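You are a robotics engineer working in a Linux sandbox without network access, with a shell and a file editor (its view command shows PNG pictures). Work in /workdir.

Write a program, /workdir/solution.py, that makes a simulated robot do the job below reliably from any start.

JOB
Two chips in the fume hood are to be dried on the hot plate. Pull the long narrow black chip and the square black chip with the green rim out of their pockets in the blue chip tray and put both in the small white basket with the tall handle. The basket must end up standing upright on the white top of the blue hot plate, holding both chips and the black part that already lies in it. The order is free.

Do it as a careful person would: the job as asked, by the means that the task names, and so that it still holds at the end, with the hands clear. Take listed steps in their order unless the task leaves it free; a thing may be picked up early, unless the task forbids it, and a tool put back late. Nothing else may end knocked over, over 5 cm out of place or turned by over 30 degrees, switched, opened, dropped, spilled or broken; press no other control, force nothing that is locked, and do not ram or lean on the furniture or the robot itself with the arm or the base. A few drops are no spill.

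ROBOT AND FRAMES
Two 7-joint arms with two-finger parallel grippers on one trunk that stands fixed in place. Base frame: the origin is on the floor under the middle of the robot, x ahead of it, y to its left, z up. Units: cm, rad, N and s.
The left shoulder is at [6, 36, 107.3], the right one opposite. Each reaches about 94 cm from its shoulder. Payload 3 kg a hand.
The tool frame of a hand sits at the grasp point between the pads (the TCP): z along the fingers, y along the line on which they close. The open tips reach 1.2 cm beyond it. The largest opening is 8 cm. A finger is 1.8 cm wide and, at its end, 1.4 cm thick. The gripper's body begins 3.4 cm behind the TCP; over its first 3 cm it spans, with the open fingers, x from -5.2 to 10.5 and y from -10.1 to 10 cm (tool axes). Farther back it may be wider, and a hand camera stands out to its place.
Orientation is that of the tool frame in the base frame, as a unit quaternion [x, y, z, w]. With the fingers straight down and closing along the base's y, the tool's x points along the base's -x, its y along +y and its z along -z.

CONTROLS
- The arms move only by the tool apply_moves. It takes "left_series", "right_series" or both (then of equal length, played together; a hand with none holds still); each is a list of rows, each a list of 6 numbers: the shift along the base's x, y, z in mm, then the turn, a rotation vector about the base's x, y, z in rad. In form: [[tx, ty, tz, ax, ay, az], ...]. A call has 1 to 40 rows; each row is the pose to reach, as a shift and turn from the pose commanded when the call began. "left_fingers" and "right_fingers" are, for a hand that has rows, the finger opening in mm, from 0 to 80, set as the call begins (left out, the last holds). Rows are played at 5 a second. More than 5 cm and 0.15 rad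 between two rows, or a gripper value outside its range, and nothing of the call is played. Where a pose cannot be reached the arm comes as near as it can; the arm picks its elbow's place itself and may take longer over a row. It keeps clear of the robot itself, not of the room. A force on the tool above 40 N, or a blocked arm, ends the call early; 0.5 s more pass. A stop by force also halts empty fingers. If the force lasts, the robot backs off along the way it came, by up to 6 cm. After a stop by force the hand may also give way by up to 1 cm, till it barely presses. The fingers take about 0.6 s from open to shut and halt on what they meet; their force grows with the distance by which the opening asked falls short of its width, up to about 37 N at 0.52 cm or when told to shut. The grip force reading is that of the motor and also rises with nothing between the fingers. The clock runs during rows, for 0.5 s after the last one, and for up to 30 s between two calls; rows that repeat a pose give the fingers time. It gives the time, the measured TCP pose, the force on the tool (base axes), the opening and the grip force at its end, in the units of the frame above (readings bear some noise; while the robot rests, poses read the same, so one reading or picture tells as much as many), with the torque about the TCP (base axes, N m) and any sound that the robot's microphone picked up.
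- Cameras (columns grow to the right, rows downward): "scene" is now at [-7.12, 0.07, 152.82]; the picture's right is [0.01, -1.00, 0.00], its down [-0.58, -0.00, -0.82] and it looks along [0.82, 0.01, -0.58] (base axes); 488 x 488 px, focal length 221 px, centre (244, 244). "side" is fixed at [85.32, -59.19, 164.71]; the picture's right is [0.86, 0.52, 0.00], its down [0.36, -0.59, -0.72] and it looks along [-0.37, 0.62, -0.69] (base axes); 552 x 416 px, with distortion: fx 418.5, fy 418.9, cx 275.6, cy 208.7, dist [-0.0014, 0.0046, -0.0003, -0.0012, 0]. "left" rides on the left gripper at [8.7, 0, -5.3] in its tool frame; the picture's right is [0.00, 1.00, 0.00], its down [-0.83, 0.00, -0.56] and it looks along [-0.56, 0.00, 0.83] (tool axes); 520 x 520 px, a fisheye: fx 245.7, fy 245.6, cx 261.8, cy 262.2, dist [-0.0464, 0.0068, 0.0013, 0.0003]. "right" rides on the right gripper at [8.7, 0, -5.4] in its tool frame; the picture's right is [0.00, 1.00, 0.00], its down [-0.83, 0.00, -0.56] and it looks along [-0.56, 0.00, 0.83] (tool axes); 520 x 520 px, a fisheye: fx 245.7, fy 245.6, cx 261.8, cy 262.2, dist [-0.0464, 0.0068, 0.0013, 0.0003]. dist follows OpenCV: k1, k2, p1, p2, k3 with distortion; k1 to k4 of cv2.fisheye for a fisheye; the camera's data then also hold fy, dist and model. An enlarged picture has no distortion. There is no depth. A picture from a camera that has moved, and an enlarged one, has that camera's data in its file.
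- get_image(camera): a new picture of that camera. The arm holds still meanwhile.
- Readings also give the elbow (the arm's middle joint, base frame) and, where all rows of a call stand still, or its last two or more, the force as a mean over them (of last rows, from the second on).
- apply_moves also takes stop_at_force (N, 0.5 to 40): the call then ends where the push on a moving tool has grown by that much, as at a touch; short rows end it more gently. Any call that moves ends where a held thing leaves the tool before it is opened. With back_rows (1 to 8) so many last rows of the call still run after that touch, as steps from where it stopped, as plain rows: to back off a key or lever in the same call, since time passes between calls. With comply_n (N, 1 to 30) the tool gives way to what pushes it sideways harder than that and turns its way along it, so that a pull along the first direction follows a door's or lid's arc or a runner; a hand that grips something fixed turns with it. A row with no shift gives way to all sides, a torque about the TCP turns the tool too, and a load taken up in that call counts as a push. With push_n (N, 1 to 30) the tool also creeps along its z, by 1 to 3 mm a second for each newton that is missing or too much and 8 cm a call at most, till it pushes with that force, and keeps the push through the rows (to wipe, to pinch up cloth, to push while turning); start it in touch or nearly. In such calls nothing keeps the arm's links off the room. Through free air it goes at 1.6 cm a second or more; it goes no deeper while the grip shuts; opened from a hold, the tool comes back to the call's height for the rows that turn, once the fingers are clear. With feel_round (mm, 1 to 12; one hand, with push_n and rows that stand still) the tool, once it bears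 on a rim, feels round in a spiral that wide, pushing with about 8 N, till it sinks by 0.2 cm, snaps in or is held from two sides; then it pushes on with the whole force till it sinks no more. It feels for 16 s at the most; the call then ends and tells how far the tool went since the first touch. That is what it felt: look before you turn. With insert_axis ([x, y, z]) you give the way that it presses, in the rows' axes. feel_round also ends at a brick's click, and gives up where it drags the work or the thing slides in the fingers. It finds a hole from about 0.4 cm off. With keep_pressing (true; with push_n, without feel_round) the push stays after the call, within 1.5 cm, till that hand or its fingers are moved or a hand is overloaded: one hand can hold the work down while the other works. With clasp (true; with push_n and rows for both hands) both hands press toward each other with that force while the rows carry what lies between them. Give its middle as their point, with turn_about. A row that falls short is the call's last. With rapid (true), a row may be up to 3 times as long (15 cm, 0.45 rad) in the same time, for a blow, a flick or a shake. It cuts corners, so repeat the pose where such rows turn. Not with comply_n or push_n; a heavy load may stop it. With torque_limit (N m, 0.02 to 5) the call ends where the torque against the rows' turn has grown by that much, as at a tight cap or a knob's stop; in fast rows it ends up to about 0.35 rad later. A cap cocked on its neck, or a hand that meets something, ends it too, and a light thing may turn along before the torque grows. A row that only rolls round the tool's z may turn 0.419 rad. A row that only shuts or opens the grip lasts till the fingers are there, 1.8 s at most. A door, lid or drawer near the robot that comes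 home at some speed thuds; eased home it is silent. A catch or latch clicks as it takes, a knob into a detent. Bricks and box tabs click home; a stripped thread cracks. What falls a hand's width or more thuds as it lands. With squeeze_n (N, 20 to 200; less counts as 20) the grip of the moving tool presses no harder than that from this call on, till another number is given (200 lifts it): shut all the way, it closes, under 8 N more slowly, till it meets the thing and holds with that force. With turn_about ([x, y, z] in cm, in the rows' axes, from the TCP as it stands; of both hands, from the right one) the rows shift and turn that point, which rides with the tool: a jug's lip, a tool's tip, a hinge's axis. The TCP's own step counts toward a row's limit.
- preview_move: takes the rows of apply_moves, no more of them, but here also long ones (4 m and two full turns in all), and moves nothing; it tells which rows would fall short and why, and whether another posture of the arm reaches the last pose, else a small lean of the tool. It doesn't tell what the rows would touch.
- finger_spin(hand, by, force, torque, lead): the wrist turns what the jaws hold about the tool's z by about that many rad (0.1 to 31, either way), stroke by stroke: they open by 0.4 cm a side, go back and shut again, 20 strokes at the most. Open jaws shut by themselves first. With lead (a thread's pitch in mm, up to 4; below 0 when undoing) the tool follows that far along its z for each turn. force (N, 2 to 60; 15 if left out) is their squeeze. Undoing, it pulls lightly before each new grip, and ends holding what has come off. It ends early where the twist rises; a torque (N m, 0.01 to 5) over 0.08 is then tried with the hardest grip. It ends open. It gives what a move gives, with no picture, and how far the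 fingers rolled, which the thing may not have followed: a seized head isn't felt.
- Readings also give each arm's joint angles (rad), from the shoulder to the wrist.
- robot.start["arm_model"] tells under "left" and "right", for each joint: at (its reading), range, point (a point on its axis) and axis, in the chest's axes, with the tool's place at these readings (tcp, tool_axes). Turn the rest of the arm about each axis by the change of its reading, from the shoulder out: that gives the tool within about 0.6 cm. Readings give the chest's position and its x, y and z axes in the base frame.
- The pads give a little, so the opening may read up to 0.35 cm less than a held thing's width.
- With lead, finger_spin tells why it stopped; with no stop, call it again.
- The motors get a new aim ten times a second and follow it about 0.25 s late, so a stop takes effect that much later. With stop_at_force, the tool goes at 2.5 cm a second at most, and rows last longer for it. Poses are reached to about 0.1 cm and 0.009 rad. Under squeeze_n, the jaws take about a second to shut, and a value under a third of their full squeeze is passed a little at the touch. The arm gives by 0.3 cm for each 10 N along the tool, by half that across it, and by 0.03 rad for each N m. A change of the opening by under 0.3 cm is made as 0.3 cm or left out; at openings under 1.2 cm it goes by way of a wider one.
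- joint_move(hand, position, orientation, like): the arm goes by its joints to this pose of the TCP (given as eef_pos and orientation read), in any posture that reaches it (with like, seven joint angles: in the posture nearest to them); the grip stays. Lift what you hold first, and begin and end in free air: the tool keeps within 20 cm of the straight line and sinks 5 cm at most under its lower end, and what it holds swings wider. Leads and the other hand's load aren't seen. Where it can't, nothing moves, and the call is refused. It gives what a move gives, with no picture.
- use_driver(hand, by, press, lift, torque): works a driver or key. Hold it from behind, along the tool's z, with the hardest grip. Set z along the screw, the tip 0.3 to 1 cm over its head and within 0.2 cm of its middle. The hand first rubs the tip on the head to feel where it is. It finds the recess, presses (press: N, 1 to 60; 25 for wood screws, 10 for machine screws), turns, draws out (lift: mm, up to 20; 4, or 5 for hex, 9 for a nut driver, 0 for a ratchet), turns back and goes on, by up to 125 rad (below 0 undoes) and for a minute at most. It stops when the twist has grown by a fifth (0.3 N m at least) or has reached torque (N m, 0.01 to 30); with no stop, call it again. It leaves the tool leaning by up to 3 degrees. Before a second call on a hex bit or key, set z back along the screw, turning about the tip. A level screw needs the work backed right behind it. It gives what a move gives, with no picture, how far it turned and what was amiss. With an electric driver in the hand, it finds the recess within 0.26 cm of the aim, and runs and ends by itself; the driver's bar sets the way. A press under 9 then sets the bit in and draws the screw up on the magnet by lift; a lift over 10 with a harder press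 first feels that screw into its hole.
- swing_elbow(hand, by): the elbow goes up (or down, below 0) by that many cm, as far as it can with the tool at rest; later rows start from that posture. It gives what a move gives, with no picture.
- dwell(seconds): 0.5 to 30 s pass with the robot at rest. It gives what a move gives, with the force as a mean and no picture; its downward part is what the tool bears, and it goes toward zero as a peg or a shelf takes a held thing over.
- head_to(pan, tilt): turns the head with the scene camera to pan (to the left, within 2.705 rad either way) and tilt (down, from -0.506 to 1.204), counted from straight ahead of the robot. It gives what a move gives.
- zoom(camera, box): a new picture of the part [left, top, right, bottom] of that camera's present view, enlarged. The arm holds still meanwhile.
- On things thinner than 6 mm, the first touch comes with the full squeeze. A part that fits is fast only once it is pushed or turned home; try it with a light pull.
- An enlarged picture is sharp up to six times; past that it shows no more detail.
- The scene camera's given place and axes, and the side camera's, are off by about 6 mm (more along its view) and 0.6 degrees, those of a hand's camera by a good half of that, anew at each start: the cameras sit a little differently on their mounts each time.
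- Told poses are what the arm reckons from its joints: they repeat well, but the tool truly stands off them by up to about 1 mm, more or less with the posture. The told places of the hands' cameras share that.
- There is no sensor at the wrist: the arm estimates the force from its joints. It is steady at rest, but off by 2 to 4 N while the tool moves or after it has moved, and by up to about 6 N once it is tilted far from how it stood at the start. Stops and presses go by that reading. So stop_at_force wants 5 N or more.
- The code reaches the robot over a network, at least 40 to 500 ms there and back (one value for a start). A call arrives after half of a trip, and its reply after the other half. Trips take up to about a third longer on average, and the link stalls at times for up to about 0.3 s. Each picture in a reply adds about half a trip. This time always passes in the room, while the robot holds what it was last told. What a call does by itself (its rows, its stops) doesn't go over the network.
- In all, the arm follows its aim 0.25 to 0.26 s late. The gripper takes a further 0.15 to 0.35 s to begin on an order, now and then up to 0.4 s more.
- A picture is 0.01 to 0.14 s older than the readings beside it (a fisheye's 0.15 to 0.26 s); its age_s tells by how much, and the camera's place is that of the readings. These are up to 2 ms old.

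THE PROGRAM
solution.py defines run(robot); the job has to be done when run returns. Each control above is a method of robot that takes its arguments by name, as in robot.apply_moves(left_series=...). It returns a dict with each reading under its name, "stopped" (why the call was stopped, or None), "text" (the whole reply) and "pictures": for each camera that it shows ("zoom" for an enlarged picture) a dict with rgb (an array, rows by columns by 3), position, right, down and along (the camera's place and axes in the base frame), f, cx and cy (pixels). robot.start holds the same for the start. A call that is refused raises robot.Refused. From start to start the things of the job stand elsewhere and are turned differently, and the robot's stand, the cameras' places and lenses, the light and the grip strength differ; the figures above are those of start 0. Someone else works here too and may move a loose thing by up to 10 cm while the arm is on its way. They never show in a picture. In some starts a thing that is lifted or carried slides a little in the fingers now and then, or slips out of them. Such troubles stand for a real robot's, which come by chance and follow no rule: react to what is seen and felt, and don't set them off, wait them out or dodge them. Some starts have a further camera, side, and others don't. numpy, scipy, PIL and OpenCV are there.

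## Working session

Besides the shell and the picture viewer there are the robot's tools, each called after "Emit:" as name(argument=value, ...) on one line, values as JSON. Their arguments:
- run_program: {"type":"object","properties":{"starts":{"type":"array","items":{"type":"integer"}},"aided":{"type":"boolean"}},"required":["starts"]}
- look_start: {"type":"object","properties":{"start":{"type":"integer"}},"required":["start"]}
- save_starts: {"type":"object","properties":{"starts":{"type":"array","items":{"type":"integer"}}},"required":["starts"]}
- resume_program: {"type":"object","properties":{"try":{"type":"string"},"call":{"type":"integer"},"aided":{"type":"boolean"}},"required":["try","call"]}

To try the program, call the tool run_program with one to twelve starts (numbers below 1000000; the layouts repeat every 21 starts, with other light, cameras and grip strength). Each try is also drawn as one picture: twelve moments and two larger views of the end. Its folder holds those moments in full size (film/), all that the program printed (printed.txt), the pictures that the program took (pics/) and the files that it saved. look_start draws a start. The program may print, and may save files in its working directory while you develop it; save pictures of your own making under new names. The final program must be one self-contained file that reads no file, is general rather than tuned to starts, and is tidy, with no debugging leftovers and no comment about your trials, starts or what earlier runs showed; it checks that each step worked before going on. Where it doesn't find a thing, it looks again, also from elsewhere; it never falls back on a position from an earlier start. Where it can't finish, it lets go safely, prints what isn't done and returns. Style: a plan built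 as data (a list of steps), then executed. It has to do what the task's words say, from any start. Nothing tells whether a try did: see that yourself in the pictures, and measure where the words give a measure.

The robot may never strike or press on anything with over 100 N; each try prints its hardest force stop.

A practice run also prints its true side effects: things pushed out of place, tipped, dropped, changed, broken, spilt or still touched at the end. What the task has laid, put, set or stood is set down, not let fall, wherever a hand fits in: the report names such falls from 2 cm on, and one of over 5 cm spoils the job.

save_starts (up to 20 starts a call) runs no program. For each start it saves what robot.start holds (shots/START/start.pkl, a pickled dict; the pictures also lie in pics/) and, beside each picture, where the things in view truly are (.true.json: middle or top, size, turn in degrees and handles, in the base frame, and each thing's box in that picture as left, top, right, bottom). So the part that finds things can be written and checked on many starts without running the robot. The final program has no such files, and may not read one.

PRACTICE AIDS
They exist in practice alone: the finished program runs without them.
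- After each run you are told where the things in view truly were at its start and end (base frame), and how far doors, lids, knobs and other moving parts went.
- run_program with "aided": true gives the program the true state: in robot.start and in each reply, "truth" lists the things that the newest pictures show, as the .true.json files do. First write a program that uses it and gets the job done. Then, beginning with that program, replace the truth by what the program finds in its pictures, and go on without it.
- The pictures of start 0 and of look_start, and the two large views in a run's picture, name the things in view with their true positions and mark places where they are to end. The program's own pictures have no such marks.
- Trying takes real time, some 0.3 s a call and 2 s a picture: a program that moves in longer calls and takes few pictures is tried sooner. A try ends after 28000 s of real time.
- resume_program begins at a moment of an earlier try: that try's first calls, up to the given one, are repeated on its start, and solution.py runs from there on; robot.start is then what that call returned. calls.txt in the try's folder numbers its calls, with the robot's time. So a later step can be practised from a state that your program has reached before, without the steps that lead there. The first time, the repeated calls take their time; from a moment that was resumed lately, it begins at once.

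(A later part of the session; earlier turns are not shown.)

```bash
cd /workdir && wc -l src/*.py && cat src/a_head.py src/b_arm.py
```

```text
  105 src/a_head.py
  177 src/b_arm.py
  146 src/c_motion.py
  186 src/d_vision.py
  104 src/e_scene.py
  233 src/f_plan.py
  154 src/g_eyes.py
  323 src/h_job.py
 1428 total
"""Put the two chips into the dipping basket and stand the basket on the hot plate.

The basket is first stood where a hand can reach into it past its handle, then the
chips are laid in, and then it is carried onto the plate.  The head camera finds the
things, and a hand's camera measures each of them again just before it is touched.

Lengths are in cm and angles in degrees.  A thing's stand is (x, y, z, yaw), with z at
its underside; the basket's yaw points at its handle.  A hand's pose is (x, y, z,
heading, tilt): with tilt 0 the fingers point straight down and close across the
heading, and a tilt swings their tips towards the heading.
"""
import itertools
from collections import Counter
from contextlib import suppress
from dataclasses import dataclass, field, replace
from typing import Callable

import cv2
import numpy as np
from scipy import ndimage, optimize
from scipy.spatial.transform import Rotation

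HANDS = ("left", "right")
BASKET, SQUARE, LONG, PLATE, TRAY = "basket", "square chip", "long chip", "hot plate", "tray"

BENCH_Z = 87.5
BENCH_SIZE = (76.0, 139.0)
PLATE_Z = 97.0
SASH_Z = 142.0
POCKET_Z = BENCH_Z + 0.4
RIB_Z = BENCH_Z + 0.7
LEVELS = {BASKET: BENCH_Z, SQUARE: POCKET_Z, LONG: POCKET_Z}
RIM_HEIGHT = 3.0
TAB = np.array([3.25, 0.0, 13.9])      # where the basket's handle is gripped
TIP = 1.23                             # the finger tips lie this far beyond the TCP
PAD_CORNER = (0.87, 0.0, TIP)          # the lowest point of a tilted finger, in tool axes
CAMERA = (8.7, 0.0, -5.3)              # a hand's camera, in tool axes

UP = np.array([0.0, 0.0, 1.0])
FINGERS_DOWN = np.diag([-1.0, 1.0, -1.0])


class Setback(Exception):
    """A step went wrong in a way that calls for a new look and a new attempt."""


# ---------------------------------------------------------------- geometry

def turn(axis, angle):
    """Rotation matrices about unit axes (..., 3) by angles (...) in rad."""
    axis, angle = np.asarray(axis, float), np.asarray(angle, float)[..., None, None]
    cross = np.cross(np.eye(3), axis[..., None, :])
    return np.eye(3) + np.sin(angle) * cross + (1 - np.cos(angle)) * cross @ cross


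def yawed(degrees):
    return turn(UP, np.radians(degrees))


def wrap(degrees, period=360.0):
    return (degrees + period / 2) % period - period / 2


def apart(a, b):
    """The distance of two points or stands, seen from above."""
    return float(np.hypot(a[0] - b[0], a[1] - b[1]))


def placed(stands, points):
    """Points (m, 3) of a thing in the base frame, for stands (..., 4)."""
    stands = np.asarray(stands, float)
    return stands[..., None, :3] + np.asarray(points, float) @ yawed(-stands[..., 3])


def corners(low, high):
    return np.array(list(itertools.product(*zip(low, high))), float)


def tool_axes(pose):
    pose = np.asarray(pose, float)
    return yawed(pose[..., 3]) @ turn([0, -1, 0], np.radians(pose[..., 4])) @ FINGERS_DOWN


def make_pose(point, heading, tilt=0.0, tool_point=(0, 0, 0)):
    """The pose that brings tool_point (tool axes) to point."""
    pose = np.array([*point[:3], heading, tilt], float)
    pose[:3] -= tool_axes(pose) @ np.asarray(tool_point, float)
    return pose


def shifted(pose, up=0.0, back=0.0, ahead=0.0):
    """The pose raised, drawn back along the fingers, and moved along its heading."""
    heading, tilt = np.radians(pose[3:])
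    ahead, up = ahead - back * np.sin(tilt), up + back * np.cos(tilt)
    return pose + np.array([ahead * np.cos(heading), ahead * np.sin(heading), up, 0, 0])


def at_height(pose, z):
    return shifted(pose, up=z - pose[2])


def box_distance(points, low, high):
    """Signed distance of points (..., 3) from an axis-aligned box."""
    over = np.maximum(np.subtract(low, points), np.subtract(points, high))
    return np.linalg.norm(np.maximum(over, 0), axis=-1) + np.minimum(over.max(-1), 0)

# ---------------------------------------------------------------- the arm as a model

# Balls (x, y, z, radius) in tool axes that cover the hand, its cameras and the wrist.
HAND_BALLS = np.array(
    [(0, y, -5.2, 2.1) for y in np.linspace(-8.4, 8.4, 9)]
    + [(0, y, -8.6, 2.6) for y in np.linspace(-8.0, 8.0, 7)]
    + [(-3.9, 0, -5.5, 1.9), (-3.9, 0, -7.4, 1.9), (4.0, 0, -8.6, 1.2), (6.3, 0, -7.6, 1.2),
       (9.1, 0, -6.5, 2.2), (0, 6.5, -13, 2.6), (0, -6.5, -13, 2.6)]
    + [(0, 0, z, 4.6) for z in (-14, -18, -22, -25.5)]
    + [(0, y, z, 1.1) for y in (-3.2, 3.2) for z in (0.1, -2.0)])


class ArmModel:
    """Kinematics for many postures at once; follows rows as the controller does."""

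    def __init__(self, hand, reading):
        model = reading["arm_model"][hand]
        chest = np.array(reading["chest position"], float)
        self.side = 1.0 if hand == "left" else -1.0
        self.at, self.range = np.array(model["at"]), np.array(model["range"])
        self.points = np.array(model["point"]) + chest
        self.axes = np.array(model["axis"])
        self.axes /= np.linalg.norm(self.axes, axis=1, keepdims=True)
        self.tcp = np.array(model["tcp"]) + chest
        self.tool = Rotation.from_matrix(np.array(model["tool_axes"]).T).as_matrix()
        self.shoulder = self.points[0]

    def forward(self, joints):
        """Joint points and axes, TCP and tool axes for joints (n, 7)."""
        turns = turn(self.axes, joints - self.at)
        rotation, shift = np.tile(np.eye(3), (len(joints), 1, 1)), np.zeros((len(joints), 3))
        points, axes = [], []
        for i, (point, axis) in enumerate(zip(self.points, self.axes)):
            points.append(rotation @ point + shift)
            axes.append(rotation @ axis)
            rotation = rotation @ turns[:, i]
            shift = points[-1] - rotation @ point
        return np.stack(points, 1), np.stack(axes, 1), rotation @ self.tcp + shift, rotation @ self.tool

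    def solve(self, joints, poses, rounds=3):
        """Least-motion steps towards poses; gives the joints and the miss (cm)."""
        wanted = tool_axes(poses)
        for _ in range(rounds):
            points, axes, tcp, tool = self.forward(joints)
            twist = np.cross(tool, wanted, axis=1).sum(2) / 2
            error = np.hstack([(poses[:, :3] - tcp) / 100, twist])
            jacobian = np.concatenate([np.cross(axes, tcp[:, None] - points) / 100, axes], 2)
            square = jacobian.transpose(0, 2, 1) @ jacobian + 2e-5 * np.eye(6)
            step = (jacobian @ np.linalg.solve(square, error[..., None]))[..., 0]
            joints = joints + step * (0.35 / np.maximum(np.abs(step).max(1, keepdims=True), 0.35))
        return joints, 100 * np.linalg.norm(error, axis=1)

    def balls(self, joints):
        """Centres (n, m, 3) and radii (m) of balls that cover the arm and the hand."""
        points, axes, tcp, tool = self.forward(joints)
        elbow, wrist = points[:, 3], points[:, 4]
        forearm, bulge = -self.side * axes[:, 4], -self.side * axes[:, 5]
        arm = [(points[:, 2], 6.5), (elbow + 5 * axes[:, 3], 6.5), (elbow - 5 * axes[:, 3], 6.5)]
        arm += [(wrist - back * forearm, 6.0) for back in range(0, 33, 4)]
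        arm += [(wrist - back * forearm + out * bulge, 5.2) for back, out in ((0, 7.5), (6, 7), (12, 5), (18, 3))]
        hand = tcp[:, None] + HAND_BALLS[:, :3] @ tool.transpose(0, 2, 1)
        centres = np.concatenate([np.stack([c for c, _ in arm], 1), hand], 1)
        return centres, np.concatenate([[r for _, r in arm], HAND_BALLS[:, 3]])

    def margins(self, joints, obstacles):
        """The room that postures leave to the joints' limits and to each obstacle: 1 is ample, 0 too little."""
        centres, radii = self.balls(joints)
        to_limits = np.minimum(joints - self.range[:, 0], self.range[:, 1] - joints).min(1)
        ease = (np.minimum(to_limits, joints[:, 3] - 0.6) - 0.08) / 0.25
        return np.minimum(np.stack([ease] + [box.clearance(centres, radii) for box in obstacles], 1), 1)

    def guesses(self, poses):
        """Rough postures (n, 6, 7) for poses (n, 5), with the elbow swung in and out."""
        bearing = -self.side * np.arctan2(poses[:, 1] - self.shoulder[1], poses[:, 0] - self.shoulder[0])
        roll = bearing + self.side * np.radians(wrap(poses[:, 3]))
        swing = np.linspace(-0.7, 1.3, 6)
        columns = (bearing[:, None] - 0.8 * swing, 0.3 + 0.3 * np.abs(swing), swing, 1.8, -0.4 * swing, 0.9,
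                   roll[:, None])
        return np.stack(np.broadcast_arrays(*columns), -1)

    def follow(self, joints, paths, obstacles):
        """The margins of paths (n, k, 5) driven from joints; obstacles[i] holds for leg i."""
        joints, margin = np.array(joints, float), np.ones(len(paths))
        for leg, boxes in enumerate(obstacles):
            start, way = paths[:, leg], paths[:, leg + 1] - paths[:, leg]
            counts = np.maximum(np.abs(way[:, :3]).max(1) / 3, np.abs(way[:, 3:]).max(1) / 10).astype(int) + 1
            for i in range(1, counts.max() + 1):
                on = np.flatnonzero((margin > 0) & (counts >= i))
                if len(on):
                    joints[on], miss = self.solve(joints[on], start[on] + way[on] * i / counts[on, None])
                    room = np.where(miss < 0.5, self.margins(joints[on], boxes).min(1), -1)
                    margin[on] = np.minimum(margin[on], room)
        return margin

    def enter(self, paths, obstacles):
        """For each path, the best posture to begin it in, and its margin from there."""
        firsts, which = np.unique(paths[:, 0], axis=0, return_inverse=True)
        guesses = self.guesses(firsts)
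        count = guesses.shape[1]
        joints, miss = self.solve(guesses.reshape(-1, 7), np.repeat(firsts, count, 0), 12)
        margin = np.where(miss < 0.1, self.margins(joints, obstacles[0]).min(1), -1)
        margin = margin.reshape(-1, count)[which.ravel()]
        joints = joints.reshape(-1, count, 7)[which.ravel()]
        path, guess = np.nonzero(margin > 0)
        if len(path):
            driven = self.follow(joints[path, guess], paths[path], obstacles)
            margin[path, guess] = np.minimum(margin[path, guess], driven)
        best = (margin - 0.02 * np.abs(np.arange(count) - 2)).argmax(1)
        return joints[np.arange(len(paths)), best], margin[np.arange(len(paths)), best]

    def passage(self, start, goal, obstacles, random):
        """A free way by the joints, as postures at short intervals, or None.  The straight way
        is bent away from the obstacles; near its ends it may be as tight as they are."""
        coarse, fine = (np.maximum(1 - np.abs(np.linspace(0, 5, n)[:, None] - np.arange(6)), 0) for n in (41, 161))
        lacking = np.maximum(0.3 - self.margins(np.array([start, goal]), obstacles), 0)

        def cost(inner):
            way = np.vstack([start, inner.reshape(-1, 7), goal])
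            nudged = (coarse @ way)[:, None] + 0.004 * np.eye(8, 7)
            margins = self.margins(nudged.reshape(-1, 7), obstacles).reshape(len(coarse), 8, -1)
            tightness = (np.maximum(0.8 - margins - (coarse[:, [0, -1]] @ lacking)[:, None], 0) ** 2).sum(2)
            slope, hops = coarse.T @ (tightness[:, :7] - tightness[:, 7:]) / 0.004, np.diff(way, axis=0)
            return tightness[:, 7].sum() + (hops ** 2).sum(), (slope[1:-1] - 2 * np.diff(hops, axis=0)).ravel()

        best, widest = None, 0.0
        for spread in (0.0, 0.3, 0.3, 0.5, 0.5, 0.7, 0.7):
            way = np.linspace(start, goal, 6)
            bent = (way[1:-1] + spread * random.normal(size=7)).ravel()
            way[1:-1].flat = optimize.minimize(cost, bent, jac=True, method="L-BFGS-B", options={"maxfun": 80}).x
            margin = (self.margins(fine @ way, obstacles) + fine[:, [0, -1]] @ lacking).min()
            if margin > widest:
                best, widest = way, margin
            if widest > 0.28 - spread / 4:
                break
        if best is None:
            return None
        return [posture for a, b in itertools.pairwise(best)
                for posture in np.linspace(a, b, int(np.abs(b - a).max() / 0.8) + 2)[1:]]


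class Obstacle:
    """Something to be missed by least cm, and better by ample cm."""
    least, ample = 0.0, 2.0

    def distance(self, points):
        raise NotImplementedError

    def clearance(self, centres, radii):
        return ((self.distance(centres) - radii).min(1) - self.least) / (self.ample - self.least)


@dataclass
class Box(Obstacle):
    low: tuple
    high: tuple
    least: float = 1.0
    ample: float = 4.0
    stand: tuple = (0.0, 0.0, 0.0, 0.0)

    def distance(self, points):
        return box_distance((points - self.stand[:3]) @ yawed(self.stand[3]), self.low, self.high)


class Clutter(Obstacle):
    """Things as tall as glassware on the marked cells of a grid on the bench."""

    def __init__(self, marked, origin, step):
        self.origin, self.step, self.top = np.array(origin[:2]), step, BENCH_Z + 14
        self.gaps = ndimage.distance_transform_edt(~marked) * step if marked.any() else np.full(marked.shape, 99.0)

    def distance(self, points):
        cells = (points[..., :2] - self.origin) / self.step
        nearest = np.clip(cells, 0, np.array(self.gaps.shape) - 1)
        beyond = np.linalg.norm(cells - nearest, axis=-1) * self.step
        level = np.hypot(ndimage.map_coordinates(self.gaps, np.moveaxis(nearest, -1, 0), order=1), beyond)
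        return np.hypot(level, np.maximum(points[..., 2] - self.top, 0))
```

```bash
cd /workdir && cat src/c_motion.py src/f_plan.py
```

```text
# ---------------------------------------------------------------- moving an arm

class Link:
    """The robot, with its newest readings."""

    def __init__(self, robot):
        self.robot, self.reading = robot, dict(robot.start)

    def call(self, control, **arguments):
        try:
            reply = getattr(self.robot, control)(**arguments)
        except self.robot.Refused as refusal:
            raise Setback(f"{control} was refused: {refusal}") from refusal
        self.reading.update(reply)
        return reply


class Arm:
    """One arm.  Each move is reckoned from the measured pose, so no error adds up."""

    def __init__(self, link, hand):
        self.link, self.hand = link, hand
        self.model = ArmModel(hand, link.reading)
        self.random = np.random.default_rng(0)
        self.heading = 0.0
        self.give = 0.0             # how far the commanded pose lies below a hand that bears down
        self.trail = [self.pose]    # the poses reached since the fingers were last shut
        self.rest_pose = np.array([22, 42 * self.model.side, 114, 0, 0])
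        self.rest_joints = self.model.solve(np.array([[0, -1, 0, 2.7, 0, 1.8, 0.0]]), self.rest_pose[None], 20)[0][0]

    def read(self, name):
        return np.array(self.link.reading[f"{self.hand}_{name}"], float)

    @property
    def axes(self):
        return Rotation.from_quat(self.read("orientation")).as_matrix()

    @property
    def pose(self):
        _, across, along = self.axes.T
        heading = self.heading + wrap(np.degrees(np.arctan2(-across[0], across[1])) - self.heading)
        tilt = np.degrees(np.arctan2(along @ yawed(heading)[:, 0], -along[2]))
        return np.array([*self.read("eef_pos"), heading, tilt])

    @property
    def opening(self):
        return float(self.read("gripper_width"))

    @property
    def holding(self):
        return self.opening > 0.5 and self.read("grasp_force") > 8

    @property
    def resting(self):
        return np.linalg.norm(self.pose[:3] - self.rest_pose[:3]) < 1.5

    def play(self, rows, opening=None, **options):
        """Plays rows; gives why they were stopped, or None."""
        options[f"{self.hand}_series"] = np.asarray(rows, float).tolist()
        if opening is not None:
            options[f"{self.hand}_fingers"] = 10.0 * opening
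        should_hold = self.holding and opening is None
        stopped = self.link.call("apply_moves", **options)["stopped"]
        if stopped:
            self.give = 0.0
        if should_hold and not self.holding:
            raise Setback(f"what the {self.hand} hand held has slipped out")
        return stopped

    def glide(self, goal, stride, **options):
        """Goes straight towards a pose; gives why it was stopped, or None."""
        start = shifted(self.pose, up=-self.give)
        way = goal - start
        count = int(max(np.linalg.norm(way[:3]) / stride, np.abs(way[3:]).sum() / min(2.5 * stride + 1, 7))) + 1
        poses = np.linspace(start, goal, count + 1)[1:]
        for part in np.array_split(poses, max(count // 39, int(np.abs(way[3:]).sum() // 120)) + 1):
            turns = Rotation.from_matrix(tool_axes(part) @ self.axes.T).as_rotvec()
            rows = np.hstack([10 * (part[:, :3] - self.read("eef_pos") + self.give * UP), turns])
            self.give = 0.0
            stopped = self.play([*rows, rows[-1]], **options)
            self.heading = part[-1, 3]
            if stopped:
                return stopped
        return None

    def move(self, goal, stride=2.5, **options):
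        stopped = self.glide(goal, stride, **options)
        miss = self.pose - goal
        if stopped or np.linalg.norm(miss[:3]) > 0.8 or np.abs(miss[3:]).max() > 4:
            raise Setback(f"the {self.hand} hand did not get through: {stopped or 'it fell short'}")
        self.trail.append(goal)

    def touch_down(self, low, beyond, press=0.0):
        """Sinks to a pose, and further by beyond at most, till the hand lags behind its aim.
        It then bears down by press cm of the arm's give.  Tells whether it touched."""
        self.glide(shifted(low, up=0.6), 0.5, stop_at_force=8)
        start, sunk = self.pose[2], 0.0
        while start - sunk > low[2] - beyond:
            if self.play(np.outer([0.5, 1, 1], [0, 0, -2, 0, 0, 0])):
                return True
            sunk += 0.2
            lag = sunk - (start - self.pose[2])
            if lag > 0.11:
                self.give = max(press, 0)
                self.play(np.outer([0.5, 1, 1], [0, 0, 10 * (lag - press), 0, 0, 0]))
                return True
        return False

    def open(self, opening):
        self.play(np.zeros((3, 6)), opening)

    def grip(self, force):
        self.play(np.zeros((6, 6)), 0.0, squeeze_n=force)
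        self.trail = [self.pose]

    def put_back(self):
        """Takes what the hand holds back the way it came and sets it down."""
        origin, *way = self.trail
        for pose in reversed(way):
            self.glide(pose, 1.5)
        if way:
            self.touch_down(origin, 0.5)
        self.open(min(self.opening + 1, 8))

    def travel(self, joints, pose, obstacles):
        """Goes by the joints, round the obstacles, to a pose in the given posture."""
        way = self.model.passage(self.read("joint angles"), joints, obstacles, self.random)
        if way is None:
            raise Setback(f"the {self.hand} arm finds no free way")
        _, _, positions, axes = self.model.forward(np.array(way))
        positions[-1], axes[-1] = pose[:3], tool_axes(pose)
        for posture, position, orientation in zip(way, positions, Rotation.from_matrix(axes).as_quat()):
            stopped = self.link.call("joint_move", hand=self.hand, position=position.tolist(),
                                     orientation=orientation.tolist(), like=posture.tolist())["stopped"]
            if stopped:
                raise Setback(f"the {self.hand} arm was stopped on its way: {stopped}")
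        self.heading = pose[3]

    def back_out(self):
        """Draws the hand straight back from the hood and on to its rest."""
        pose = self.pose
        pose[:2] = self.rest_pose[0] + 2, pose[1] + 0.3 * (self.rest_pose[1] - pose[1])
        self.glide(pose, 3)
        self.glide(self.rest_pose, 3.5)


# ---------------------------------------------------------------- choosing how to move

CHIP_SIZES = {SQUARE: (3.45, 3.45), LONG: (3.7, 1.4)}
LAY_HEIGHT = 3.3       # of a chip above the basket's underside, when it is let go
LAY_TILT = 40.0
PINCH_TILT = 25.0
PROP_SHIFT = 1.7       # brings the square chip's end, but not its middle, over its pocket's wall


@dataclass(frozen=True)
class ChipGrip:
    """How a chip is held.  It is taken off centre, so that it juts out downwards when
    the hand is tilted further and reaches deeper into the basket than the fingers do."""
    name: str
    turn: float     # the hand's heading, counted from the chip's yaw
    tilt: float

    @property
    def width(self):
        length, breadth = CHIP_SIZES[self.name]
        return length if self.turn % 180 else breadth

    @property
    def held_point(self):
        """The middle of the chip's underside, in tool axes."""
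        behind_corners = 0.28 if self.name == SQUARE else -0.27
        return PAD_CORNER + behind_corners * turn([0, 1, 0], np.radians(self.tilt))[:, 0]

    def awkwardness(self, scene):
        """A cost for holding the long chip by its ends, and for a finger that would land on something higher."""
        chip = scene.stands[self.name]
        tips = placed(chip + [0, 0, 0, self.turn], outline(2.4, self.width + 4.2, 0) + [0.8, 0, 0])
        higher = set(scene.loose_chips) - {self.name} | (set() if scene.covers(TRAY, chip) else {TRAY})
        in_the_way = any(box.distance(tips).min() < 0 for box in scene.boxes(higher))
        return 0.5 * (self.width > 3.6) + 1.0 * in_the_way


@dataclass
class Route:
    """A choice that works: the hand, the posture to begin in, the poses, and how good it is."""
    hand: str
    joints: np.ndarray
    choice: tuple
    path: np.ndarray
    margin: float
    worth: float    # the margin less the choice's costs


def pinch_path(chip, heading):
    """Hover, and the pads' corners level with the chip's underside."""
    pinch = make_pose(chip, heading, PINCH_TILT, PAD_CORNER)
    return [shifted(pinch, up=2), pinch]


def pick_path(grip, chip, heading):
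    """Hover, finger tips level with the chip's underside, lifted."""
    low = make_pose(chip, heading, grip.tilt, grip.held_point)
    return [shifted(low, up=2), low, shifted(low, up=5)]


def lay_path(grip, basket, heading):
    """Look, hover, chip inside the basket, hover, look."""
    inside = make_pose(basket[:3] + LAY_HEIGHT * UP, heading, LAY_TILT, grip.held_point)
    look = shifted(make_pose(basket, heading, 25), up=15, ahead=-4)
    return [look, shifted(inside, up=4), inside, shifted(inside, up=4), look]


def load_path(chip, basket, grip, lay_turn, over):
    """The chip's whole trip; over tells whether it passes above the basket's handle."""
    heading = wrap(chip[3] + grip.turn)
    picking = pick_path(grip, chip, heading)
    look = shifted(picking[1], up=9, ahead=4)
    if grip.name == SQUARE:
        picking = pinch_path(chip, heading) + [shifted(pose, ahead=PROP_SHIFT) for pose in picking]
    laying = lay_path(grip, basket, wrap(basket[3] + lay_turn))
    level = basket[2] + (19.5 if over else 12)
    return [look, *picking, at_height(picking[-1], level), at_height(laying[0], max(level, laying[0][2])), *laying]


def carry_path(basket, goal, side, tilt, heading_turn):
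    """Look, near, grip, lifted, on the way, raised, above the goal, set down, off, clear."""
    grip = make_pose(placed(basket, [TAB])[0], wrap(basket[3] + side), tilt)
    end = make_pose(placed(goal, [TAB])[0], grip[3] + heading_turn, tilt)
    low, high = grip[2] + 2.5, max(grip[2], end[2]) + 2.5
    length = max(apart(basket, goal), 1)
    rising = np.clip(1 - 26 / length, 0, 1) if goal[2] > basket[2] + 1 else 1
    between = grip + rising * (end - grip)
    clear = 4.5 + tilt / 14
    return [shifted(grip, up=clear, ahead=-3 - tilt / 12), shifted(grip, back=3.5), grip, at_height(grip, low),
            at_height(between, low), at_height(between, high), at_height(end, high), end,
            shifted(end, back=3.5), shifted(end, up=clear, ahead=-3)]


class Planner:
    """Tries choices on the arm models and gives the best that keeps clear of everything."""

    def __init__(self, models):
        self.models = models
        self.failed = []    # routes that went wrong; others are preferred to their like

    def best(self, scene, choices, paths, legs, costs, limits=1.0, rival=None):
        """legs[i] lists what leg i must miss besides the room."""
        paths, found = np.array(paths), rival
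        for hand, model in self.models.items():
            room = scene.room(model.side)
            joints, margins = model.enter(paths, [room + extra for extra in legs])
            margins = np.minimum(margins, limits)
            values = np.where(margins > 0, margins - costs, -np.inf)
            values -= 0.002 * np.linalg.norm(paths[:, 0, :3] - model.shoulder, axis=1)
            for route in self.failed:
                values -= 0.3 * (route.hand == hand) * (np.linalg.norm(joints - route.joints, axis=1) < 0.6)
            i = values.argmax()
            if values[i] > (found.worth if found else -np.inf):
                found = Route(hand, joints[i], choices[i], paths[i], margins[i], values[i])
        return found

    def load(self, scene, name):
        """The best route for a chip into the basket, or None."""
        chip, basket = scene.stand(name), scene.stand(BASKET)
        found = None
        for tilt in (0, PINCH_TILT):
            grips = {grip: grip.awkwardness(scene) for grip in (ChipGrip(name, 90 * i, tilt) for i in range(4))}
            choices = list(itertools.product(grips, (0, -20, 20, -40, 40), (False, True)))
            paths = np.array([load_path(chip, basket, *choice) for choice in choices])
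            costs = np.array([grips[grip] + (lay / 60) ** 2 + 0.2 * over for grip, lay, over in choices])
            costs += np.abs(paths[:, 0, 3] - paths[:, -1, 3]) / 1000 + tilt / 100
            legs = [scene.boxes([BASKET])] * (paths.shape[1] - 5) + [scene.lying()] * 4
            found = self.best(scene, choices, paths, legs, costs, rival=found)
            if found is not None and found.margin > 0.3 and found.worth > -0.3:
                break
        return found

    def carry(self, scene, goals, goal_costs):
        """The best route for the basket to one of these stands, or None."""
        basket = scene.stands[BASKET]
        choices, costs = [], []
        for (goal, cost), side, tilt in itertools.product(zip(goals, goal_costs), (0, 90, 180, 270), (0, 20, 35, 50)):
            heading = wrap(basket[3] + side)
            swing = wrap(goal[3] + side) - heading
            choices.append((goal, side, tilt, swing))
            costs.append(cost + abs(swing) / 900 + abs(tilt - 20) / 300 + 0.05 * (side % 180 == 0))
        paths = np.array([carry_path(basket, *choice) for choice in choices])
        part = np.linspace(0, 1, 16)[:, None]
        tabs = np.concatenate([paths[:, i, None] + part * (paths[:, i + 1] - paths[:, i])[:, None] for i in (3, 5)], 1)
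        middles = tabs[..., :3] - yawed(basket[3] + tabs[..., 3] - paths[:, 2, None, 3]) @ TAB
        from_plate = np.where(middles[..., 2] > PLATE_Z + 1, 9, scene.boxes([PLATE])[0].distance(middles) - 5)
        from_clutter = scene.clutter.distance(middles)
        from_clutter -= np.minimum(from_clutter[:, :1] - 1.5, 5)
        limits = np.minimum(from_plate, from_clutter).min(1) / 1.5
        return self.best(scene, choices, paths, [scene.lying()] * 9, np.array(costs), limits)

    def inspect(self, scene, point):
        """The best route to a pose from which a hand's camera sees a point steeply and from close by."""
        choices = list(itertools.product((0, -40, 40), (0, 20, 40), (10, 30), (17, 23, 30)))
        paths, costs = [], []
        for heading, tilt, slant, distance in choices:
            eye = shifted(make_pose(point, heading, tilt + slant), back=distance)
            paths.append([make_pose(eye, heading, tilt, CAMERA)] * 2)
            costs.append((tilt + slant) / 80 + distance / 30 + abs(heading) / 400)
        return self.best(scene, choices, paths, [scene.boxes([BASKET], 1, 4)], np.array(costs))

    @staticmethod
    def escape(scene, arm):
        """A pose above and behind the hand's from which the arm can travel freely."""
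        model, pose = arm.model, arm.pose
        ends = np.array([shifted(pose, up, back) for up in (4, 1, 7, 10) for back in (0, 4, 8)])
        joints = np.tile(arm.read("joint angles"), (len(ends), 1))
        free = model.follow(joints, np.array([(pose, end) for end in ends]), [scene.room(model.side)]) > 0
        freedom = model.margins(model.solve(joints, ends, 8)[0], scene.room_for_travel(model.side))
        values = np.minimum(freedom, 0.6).sum(1) - 0.01 * np.linalg.norm(ends - pose, axis=1)
        return ends[np.where(free, values, -np.inf).argmax()]

    def deliver(self, scene):
        """The best route for the basket onto the hot plate, or None."""
        plate, basket = scene.stand(PLATE), scene.stand(BASKET)
        goals = [np.array([*plate[:3], basket[3] + swing]) for swing in range(-90, 91, 30)]
        route = self.carry(scene, goals, np.zeros(len(goals)))
        if route is None or route.margin < 0.3:
            nearer = [goal - [2, 0, 0, 0] for goal in goals]
            route = self.carry(scene, goals + nearer, np.repeat([0, 0.1], len(goals)))
        return route

    def readiness(self, scene):
        """The margin with which the rest of the job can be done from where the basket stands."""
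        margin = 1.0
        for name in scene.loose_chips:
            route = self.load(scene, name)
            if route is None:
                return 0.0
            margin = min(margin, route.margin)
        route = self.deliver(scene)
        return min(margin, max(route.margin if route else 0, 0.1 if scene.loose_chips else 0))

    @staticmethod
    def free_spots(scene, count):
        """Places for the basket on the bare bench, the handiest first."""
        spots = grid(scene.near + 9, np.minimum(scene.far - 9, (88, np.inf)), 2, BENCH_Z).reshape(-1, 3)
        spots = spots[np.min([box.distance(spots) for box in scene.standing()], 0) > 13]
        spots = spots[np.min([box.distance(spots) for box in scene.lying()] + [spots[:, 2]], 0) > 7.5]
        wanted = [scene.stands[name][:3] for name in scene.loose_chips + [PLATE]]
        effort = np.mean([np.linalg.norm(spots - point, axis=1) for point in wanted], 0) + 0.5 * spots[:, 0]
        chosen = []
        for spot in spots[effort.argsort()]:
            if len(chosen) < count and all(apart(spot, other) > 7 for other in chosen):
                chosen.append(spot)
        return chosen

    def restand(self, scene, least):
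        """A route that stands the basket readier than least, else one that turns it
        some way towards that; None if there is neither."""
        found, fallback = None, None
        for spot in self.free_spots(scene, 6 if least > 0 else 12):
            shoulders = [model.shoulder for model in self.models.values()]
            away = spot - min(shoulders, key=lambda shoulder: apart(shoulder, spot))
            facing = np.degrees(np.arctan2(away[1], away[0])) / 2
            for turns in ((0, -20, 20), (-40, 40), (-60, 60), (-90, 90, -120, 120, 150, -150)):
                goals = [np.array([*spot, facing + off]) for off in turns]
                route = self.carry(scene, goals, np.abs(turns) / 200)
                if route is None:
                    continue
                gain = abs(wrap(scene.stands[BASKET][3] - facing)) - abs(wrap(route.choice[0][3] - facing))
                if gain > 25 and (fallback is None or route.margin + gain / 60 > fallback[0]):
                    fallback = route.margin + gain / 60, route
                margin = min(route.margin, self.readiness(scene.with_stand(BASKET, route.choice[0])))
                if margin > least:
                    found, least = route, margin
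                if margin > 0.5:
                    return found
                if route.margin > 0.5:
                    break
        return found or (fallback[1] if fallback and least <= 0 else None)
```

```bash
cd /workdir && cat src/d_vision.py src/e_scene.py
```

```text
# ---------------------------------------------------------------- pictures

def ramp(values, zero, one):
    return np.clip((values - zero) / (one - zero), 0, 1)


def blur(image, sigma):
    return cv2.GaussianBlur(image, (0, 0), sigma)


def grid(low, high, step, z):
    """Points (rows along x, columns along y, 3) of a level rectangle."""
    x, y = np.meshgrid(np.arange(low[0], high[0], step), np.arange(low[1], high[1], step), indexing="ij")
    return np.stack([x, y, np.full_like(x, z)], -1)


class View:
    """A picture that is read at points in space, in colours relative to the bench's."""

    def __init__(self, picture, shift=(0, 0, 0), twist=(0, 0, 0)):
        self.picture = picture
        self.position = np.array(picture["position"], float) + shift
        self.axes = Rotation.from_rotvec(twist).apply([picture["right"], picture["down"], picture["along"]])
        self.rgb = np.array(picture["rgb"], np.float32)
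        if picture.get("model") == "fisheye":
            rows, columns = np.indices(self.rgb.shape[:2])
            self.rgb[np.hypot(columns - picture["cx"], rows - picture["cy"]) > 0.47 * len(rows)] = np.nan
        self.features = {}
        self.glare = 0.0    # 1 where even the bench is burnt out to white

    def project(self, points):
        camera = self.picture
        local = (np.asarray(points, float) - self.position) @ self.axes.T
        depth = np.maximum(local[..., 2], 1e-3)
        if camera.get("model") == "fisheye":
            radius = np.maximum(np.hypot(local[..., 0], local[..., 1]), 1e-6)
            angle = np.arctan2(radius, depth)
            scale = angle * np.polyval([*camera["dist"][::-1], 1], angle ** 2) / radius
        else:
            scale = 1 / depth
        focal = np.array([camera["f"], camera.get("fy", camera["f"])])
        return local[..., :2] * scale[..., None] * focal + [camera["cx"], camera["cy"]]

    def sample(self, image, points):
        """The image's values at points (n, m, 3); NaN where it shows nothing of them."""
        pixels = np.clip(self.project(points), -9, 9999).astype(np.float32)
        return cv2.remap(image, pixels, None, cv2.INTER_LINEAR, borderValue=(np.nan,) * 4)

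    def read(self, feature, points):
        return self.sample(self.features[feature], points)

    def hide(self, points, border=2):
        """Blanks the convex thing with these corners."""
        hull = cv2.convexHull(np.clip(self.project(points), -9999, 9999).astype(np.int32))
        mask = cv2.fillConvexPoly(np.zeros(self.rgb.shape[:2], np.uint8), hull, 1)
        mask = cv2.polylines(mask, [hull], True, 1, 2 * border + 1) > 0
        for image in (self.rgb, *self.features.values()):
            image[mask] = np.nan

    def bench_colour(self, low, high):
        """The colour of the yellowest bright share of what shows in this part of the bench."""
        colours = self.sample(self.rgb, grid(low, high, 0.5, BENCH_Z)).reshape(-1, 3)
        colours = colours[np.nan_to_num(colours[:, 1]) > 70]
        if len(colours) < 200:
            raise Setback("the picture shows too little of the bench")
        tint = colours[:, 2] / (colours[:, 0] + colours[:, 1])
        return np.median(colours[tint < np.percentile(tint, 20) * 1.12], 0)

    def balance(self, bench_colour):
        """Works out the features by which things are told from the bench."""
        red, green, blue = np.moveaxis(np.log((self.rgb + 8) / (bench_colour + 8)), 2, 0)
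        bluish = blur(blue - (red + green) / 2, 0.7)
        self.glare = ramp(bench_colour[2], 170, 235)
        shade = (red + self.glare * blue).astype(np.float32)
        self.features = {
            "bluish": bluish,
            "edgy": np.sqrt(blur((blur(shade, 0.8) - blur(shade, 2.0)) ** 2, 2.0)),
            "blue": ramp(bluish, 0.45, 0.8),
            "light": ramp(blue, -0.3, 0.6),
            "dark": ramp(np.maximum(red, blue), -0.4, -1.0),
            "green": ramp(blur(green - np.maximum(red, blue), 0.7), 0.0, 0.25),
            "white": ramp(bluish, 0.08, 0.17) * ramp(bluish, 0.7, 0.5) * ramp(red, -0.7, -0.4),
        }
        return self


# ---------------------------------------------------------------- finding things

def outline(length, width, z):
    """Points round a level rectangle."""
    spacing = (length + width) / 24
    xs = np.linspace(-length / 2, length / 2, round(length / spacing) + 1)
    ys = np.linspace(-width / 2, width / 2, round(width / spacing) + 1)
    return np.array([(x, y, z) for x in xs for y in ys if x in (xs[0], xs[-1]) or y in (ys[0], ys[-1])])


def outlines(length, width, z, offsets):
    return np.concatenate([outline(length + 2 * offset, width + 2 * offset, z) for offset in offsets])


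@dataclass
class Shape:
    """How a thing looks: each part adds the weighted mean of a feature at its points."""
    parts: list
    period: float
    step: float
    certain: float
    fading: float = 0.0     # the share of its score that a white thing loses in glare

    def score(self, view, stands):
        total = np.zeros(len(stands))
        for feature, weight, points in self.parts:
            values = view.read(feature, placed(stands, points))
            seen = np.isfinite(values)
            total += weight * np.nansum(values, 1) / np.maximum(seen.sum(1), 1)
            total -= np.maximum(0.7 - seen.mean(1), 0) * 3
        return total

    def refine(self, view, stand):
        moves = np.array(list(itertools.product((-1, 0, 1), (-1, 0, 1), (0,), (-1, 0, 1))))
        for size in (1, 1, 1, 0.5, 0.5, 0.25, 0.25, 0.12):
            stands = stand + moves * size * [self.step, self.step, 0, 3]
            scores = self.score(view, stands)
            stand = stands[scores.argmax()]
        return scores.max(), stand

    def search(self, view, low, high, z, count=3):
        """The best (score, stand) on the level z within a rectangle, best first."""
        reach = max(np.linalg.norm(points[:, :2], axis=1).max() for _, _, points in self.parts)
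        pad = int(reach / self.step) + 1
        floor = grid(np.subtract(low[:2], pad * self.step), np.add(high[:2], pad * self.step), self.step, z)
        yaws = np.arange(0, self.period, 7.5)
        maps = np.zeros((len(yaws), *floor.shape[:2]), np.float32)
        for feature, level in {(feature, points[0, 2]) for feature, _, points in self.parts}:
            plane = view.read(feature, floor + level * UP)
            plane = blur(np.nan_to_num(plane), 0.8)
            for total, yaw in zip(maps, yaws):
                kernel = np.zeros((2 * pad + 1, 2 * pad + 1), np.float32)
                for _, weight, points in (p for p in self.parts if (p[0], p[2][0, 2]) == (feature, level)):
                    cells = np.round(points @ yawed(-yaw) / self.step).astype(int) + pad
                    np.add.at(kernel, (cells[:, 0], cells[:, 1]), weight / len(points))
                total += cv2.filter2D(plane, -1, kernel)
        floor, maps = floor[pad:-pad, pad:-pad], maps[:, pad:-pad, pad:-pad]
        best, found = maps.max(0), []
        for _ in range(count):
            i, j = np.unravel_index(best.argmax(), best.shape)
            found.append(self.refine(view, np.array([*floor[i, j], yaws[maps[:, i, j].argmax()]])))
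            best[np.linalg.norm(floor - floor[i, j], axis=2) < reach] = -9
        return sorted(found, key=lambda entry: -entry[0])


SHAPES = {
    PLATE: Shape([("white", 1, outlines(18.6, 18.6, 0, (-0.5, -1.2, -2.5))),
                  ("white", -1, outlines(18.6, 18.6, 0, (0.5, 1.2, 2.0)))], 90, 0.4, 0.5, 0.4),
    BASKET: Shape([("light", 1, outline(6.7, 6.7, RIM_HEIGHT)),
                   ("light", -1, outlines(6.7, 6.7, RIM_HEIGHT, (-0.45, 0.45))),
                   ("white", 0.2, outline(6.7, 6.7, RIM_HEIGHT)),
                   ("dark", 0.2, outlines(2.4, 2.4, 2.0, (0, -0.6)))], 90, 0.2, 0.52, 0.4),
    TRAY: Shape([("blue", 1, outlines(11, 16, 0.5, (-0.4, -1.2, -3.0))),
                 ("blue", -1, outlines(11, 16, 0.5, (0.5, 1.2)))], 180, 0.4, 0.45),
    SQUARE: Shape([("dark", 1, outlines(3.35, 3.35, 0.25, (-0.15, -0.4, -0.9))),
                   ("dark", -1, outlines(3.35, 3.35, 0.25, (0.15, 0.4))),
                   ("dark", -0.6, outline(5.5, 5.5, 0.25)),
                   ("green", 0.5, outline(3.1, 3.1, 0.25))], 90, 0.15, 0.75),
    LONG: Shape([("dark", 1, outlines(3.7, 1.4, 0.6, (-0.1, -0.3, -0.5))),
                 ("dark", -0.7, outlines(3.7, 1.4, 0.6, (0.2, 0.45, 0.7))),
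                 ("dark", -0.7, outline(6.0, 4.0, 0.6)),
                 ("dark", -0.4, corners((-2.4, -0.3, 0.6), (2.4, 0.3, 0.6)))], 180, 0.15, 0.5),
}


def handle_side(view, stand):
    """The basket's stand with its yaw at the side over which the handle shows."""
    stands = stand + np.outer([0, 90, 180, 270], [0, 0, 0, 1])
    stick = placed(stands, [(TAB[0], 0, z) for z in np.arange(5.0, 15.1, 0.5)])
    across = np.cross(stick - view.position, UP)
    across *= np.where(stick[..., 2:] - stand[2] > 12.2, 1.7, 0.8) / np.linalg.norm(across, axis=2, keepdims=True)
    contrast = 0
    for feature, weight in (("bluish", 2), ("light", 1)):
        middle, left, right = (view.read(feature, stick + side * across) for side in (0, 1, -1))
        ridge = np.maximum(np.minimum(middle - left, middle - right), np.minimum(left - middle, right - middle) / 2)
        contrast = contrast + weight * np.nan_to_num(np.clip(ridge, 0, 0.2)).mean(1)
    stands[:, 3] = wrap(stands[:, 3])
    return stands[contrast.argmax()]


# ---------------------------------------------------------------- what stands where

BODIES = {      # boxes (low, high) round each thing's stand
    BASKET: [((-3.5, -3.5, 0), (3.5, 3.5, 3.7)), ((2.8, -1.2, 0), (3.7, 1.2, 15.5))],
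    PLATE: [((-14, -10, BENCH_Z - PLATE_Z), (10, 10, 0))],
    TRAY: [((-5.5, -8, 0), (5.5, 8, 0.7))],
    SQUARE: [((-1.75, -1.75, 0), (1.75, 1.75, 0.4))],
    LONG: [((-1.85, -0.7, 0), (1.85, 0.7, 1.0))],
}


@dataclass
class Scene:
    """The bench's corners, the things that were found, and whatever else stands there."""
    near: np.ndarray
    far: np.ndarray
    stands: dict = field(default_factory=dict)
    clutter: Clutter = None
    doubt: float = 0.0      # how far off all these places may be

    @property
    def loose_chips(self):
        return [name for name in (SQUARE, LONG) if name in self.stands]

    def stand(self, name):
        if name not in self.stands:
            raise Setback(f"the {name} is not to be seen")
        return self.stands[name]

    def with_stand(self, name, stand):
        return replace(self, stands={**self.stands, name: np.asarray(stand, float)})

    def boxes(self, names, least=0.3, ample=2.5):
        return [Box(*box, least + self.doubt, ample + self.doubt, self.stands[name])
                for name in names if name in self.stands for box in BODIES[name]]

    def covers(self, name, point, grow=0.0):
        """Whether the point lies above or below the thing."""
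        return any(box.distance(np.array([*point[:2], box.stand[2]])) <= grow for box in self.boxes([name]))

    def standing(self):
        """The tall things on the bench, but for the basket."""
        return self.boxes([PLATE]) + [self.clutter]

    def lying(self):
        return self.boxes([TRAY, SQUARE, LONG], 0, 0.6)

    def room(self, side):
        """The hood with what stands in it, the robot's body and its other, resting arm.
        A basket that is not to be seen may stand anywhere, so the arm then keeps above it."""
        front, right, left, big = self.near[0], self.near[1], self.far[1], 500
        floor = BENCH_Z if BASKET in self.stands else BENCH_Z + 17
        other = sorted((-26 * side, -big * side))
        return self.standing() + [
            Box((front - 4.5 - self.doubt, -big, SASH_Z), (front + 6.5 + self.doubt, big, big)),
            Box((front - 6, -big, 0), (big, big, floor), -0.3, 0.1),
            Box((front - 5, left, 0), (big, big, big), 2 + self.doubt, 4.5 + self.doubt),
            Box((front - 5, -big, 0), (big, right, big), 2 + self.doubt, 4.5 + self.doubt),
            Box((-22, -11, 0), (2, 11, 165), 0, 2),
            Box((-8, -46, 0), (14, 46, 112), 0, 4),
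            Box((-40, other[0], 0), (30, other[1], 150), 0, 2)]

    def room_for_travel(self, side):
        """The same with the basket, and with wider berths for moves by the joints."""
        above_bench = Box((self.near[0] - 8, -500, 0), (500, 500, BENCH_Z), 5, 9)
        return self.room(side) + self.boxes([BASKET, PLATE], 2, 6) + [above_bench]


def hide_thing(view, name, stand, grow=0.0, border=1):
    for low, high in BODIES[name]:
        view.hide(placed(stand, corners(np.subtract(low, grow), np.add(high, grow))), border)


def dip(profile, places, size):
    """Where a profile steps down and, about size further on, up again."""
    slope = np.nan_to_num(ndimage.gaussian_filter1d(profile, 2, order=1))
    steps = np.tanh(slope / 0.015)
    fit = steps - steps[:, None] - ((places - places[:, None] - size) / 5) ** 2
    return places[list(np.unravel_index(fit.argmax(), fit.shape))]


def bench_corners(view):
    """The near right and far left corners of the hood's bench, which is yellower than all round it."""
    floor = grid((20, -125), (150, 90), 0.5, BENCH_Z)
    xs, ys = floor[:, 0, 0], floor[0, :, 1]
    bluish = np.ma.masked_invalid(np.clip(view.read("bluish", floor), -0.3, 0.3))
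    front, back = dip(np.ma.median(bluish[:, np.abs(ys + 15) < 45], 1).filled(np.nan), xs, BENCH_SIZE[0])
    right, left = dip(np.ma.median(bluish[np.abs(xs - back + 14) < 11], 0).filled(np.nan), ys, BENCH_SIZE[1])
    return np.array([front, right]), np.array([back, left])


def find_clutter(view, scene):
    """All else on the bench that shows edges and is no stain."""
    for name, stand in scene.stands.items():
        hide_thing(view, name, stand, 0.5, 5)
    step = 0.4
    floor = grid(scene.near + 5, scene.far - 6, step, BENCH_Z)
    stains = ndimage.binary_dilation(view.read("bluish", floor) < -0.07 - 0.15 * view.glare, iterations=2)
    edges = ndimage.binary_opening((view.read("edgy", floor) > 0.016) & ~stains, iterations=3)
    blobs = ndimage.binary_opening(ndimage.binary_closing(edges, np.ones((3, 3)), 3), iterations=5)
    labels, _ = ndimage.label(blobs)
    return Clutter(blobs & (np.bincount(labels.ravel())[labels] * step ** 2 > 35), floor[0, 0], step)
```

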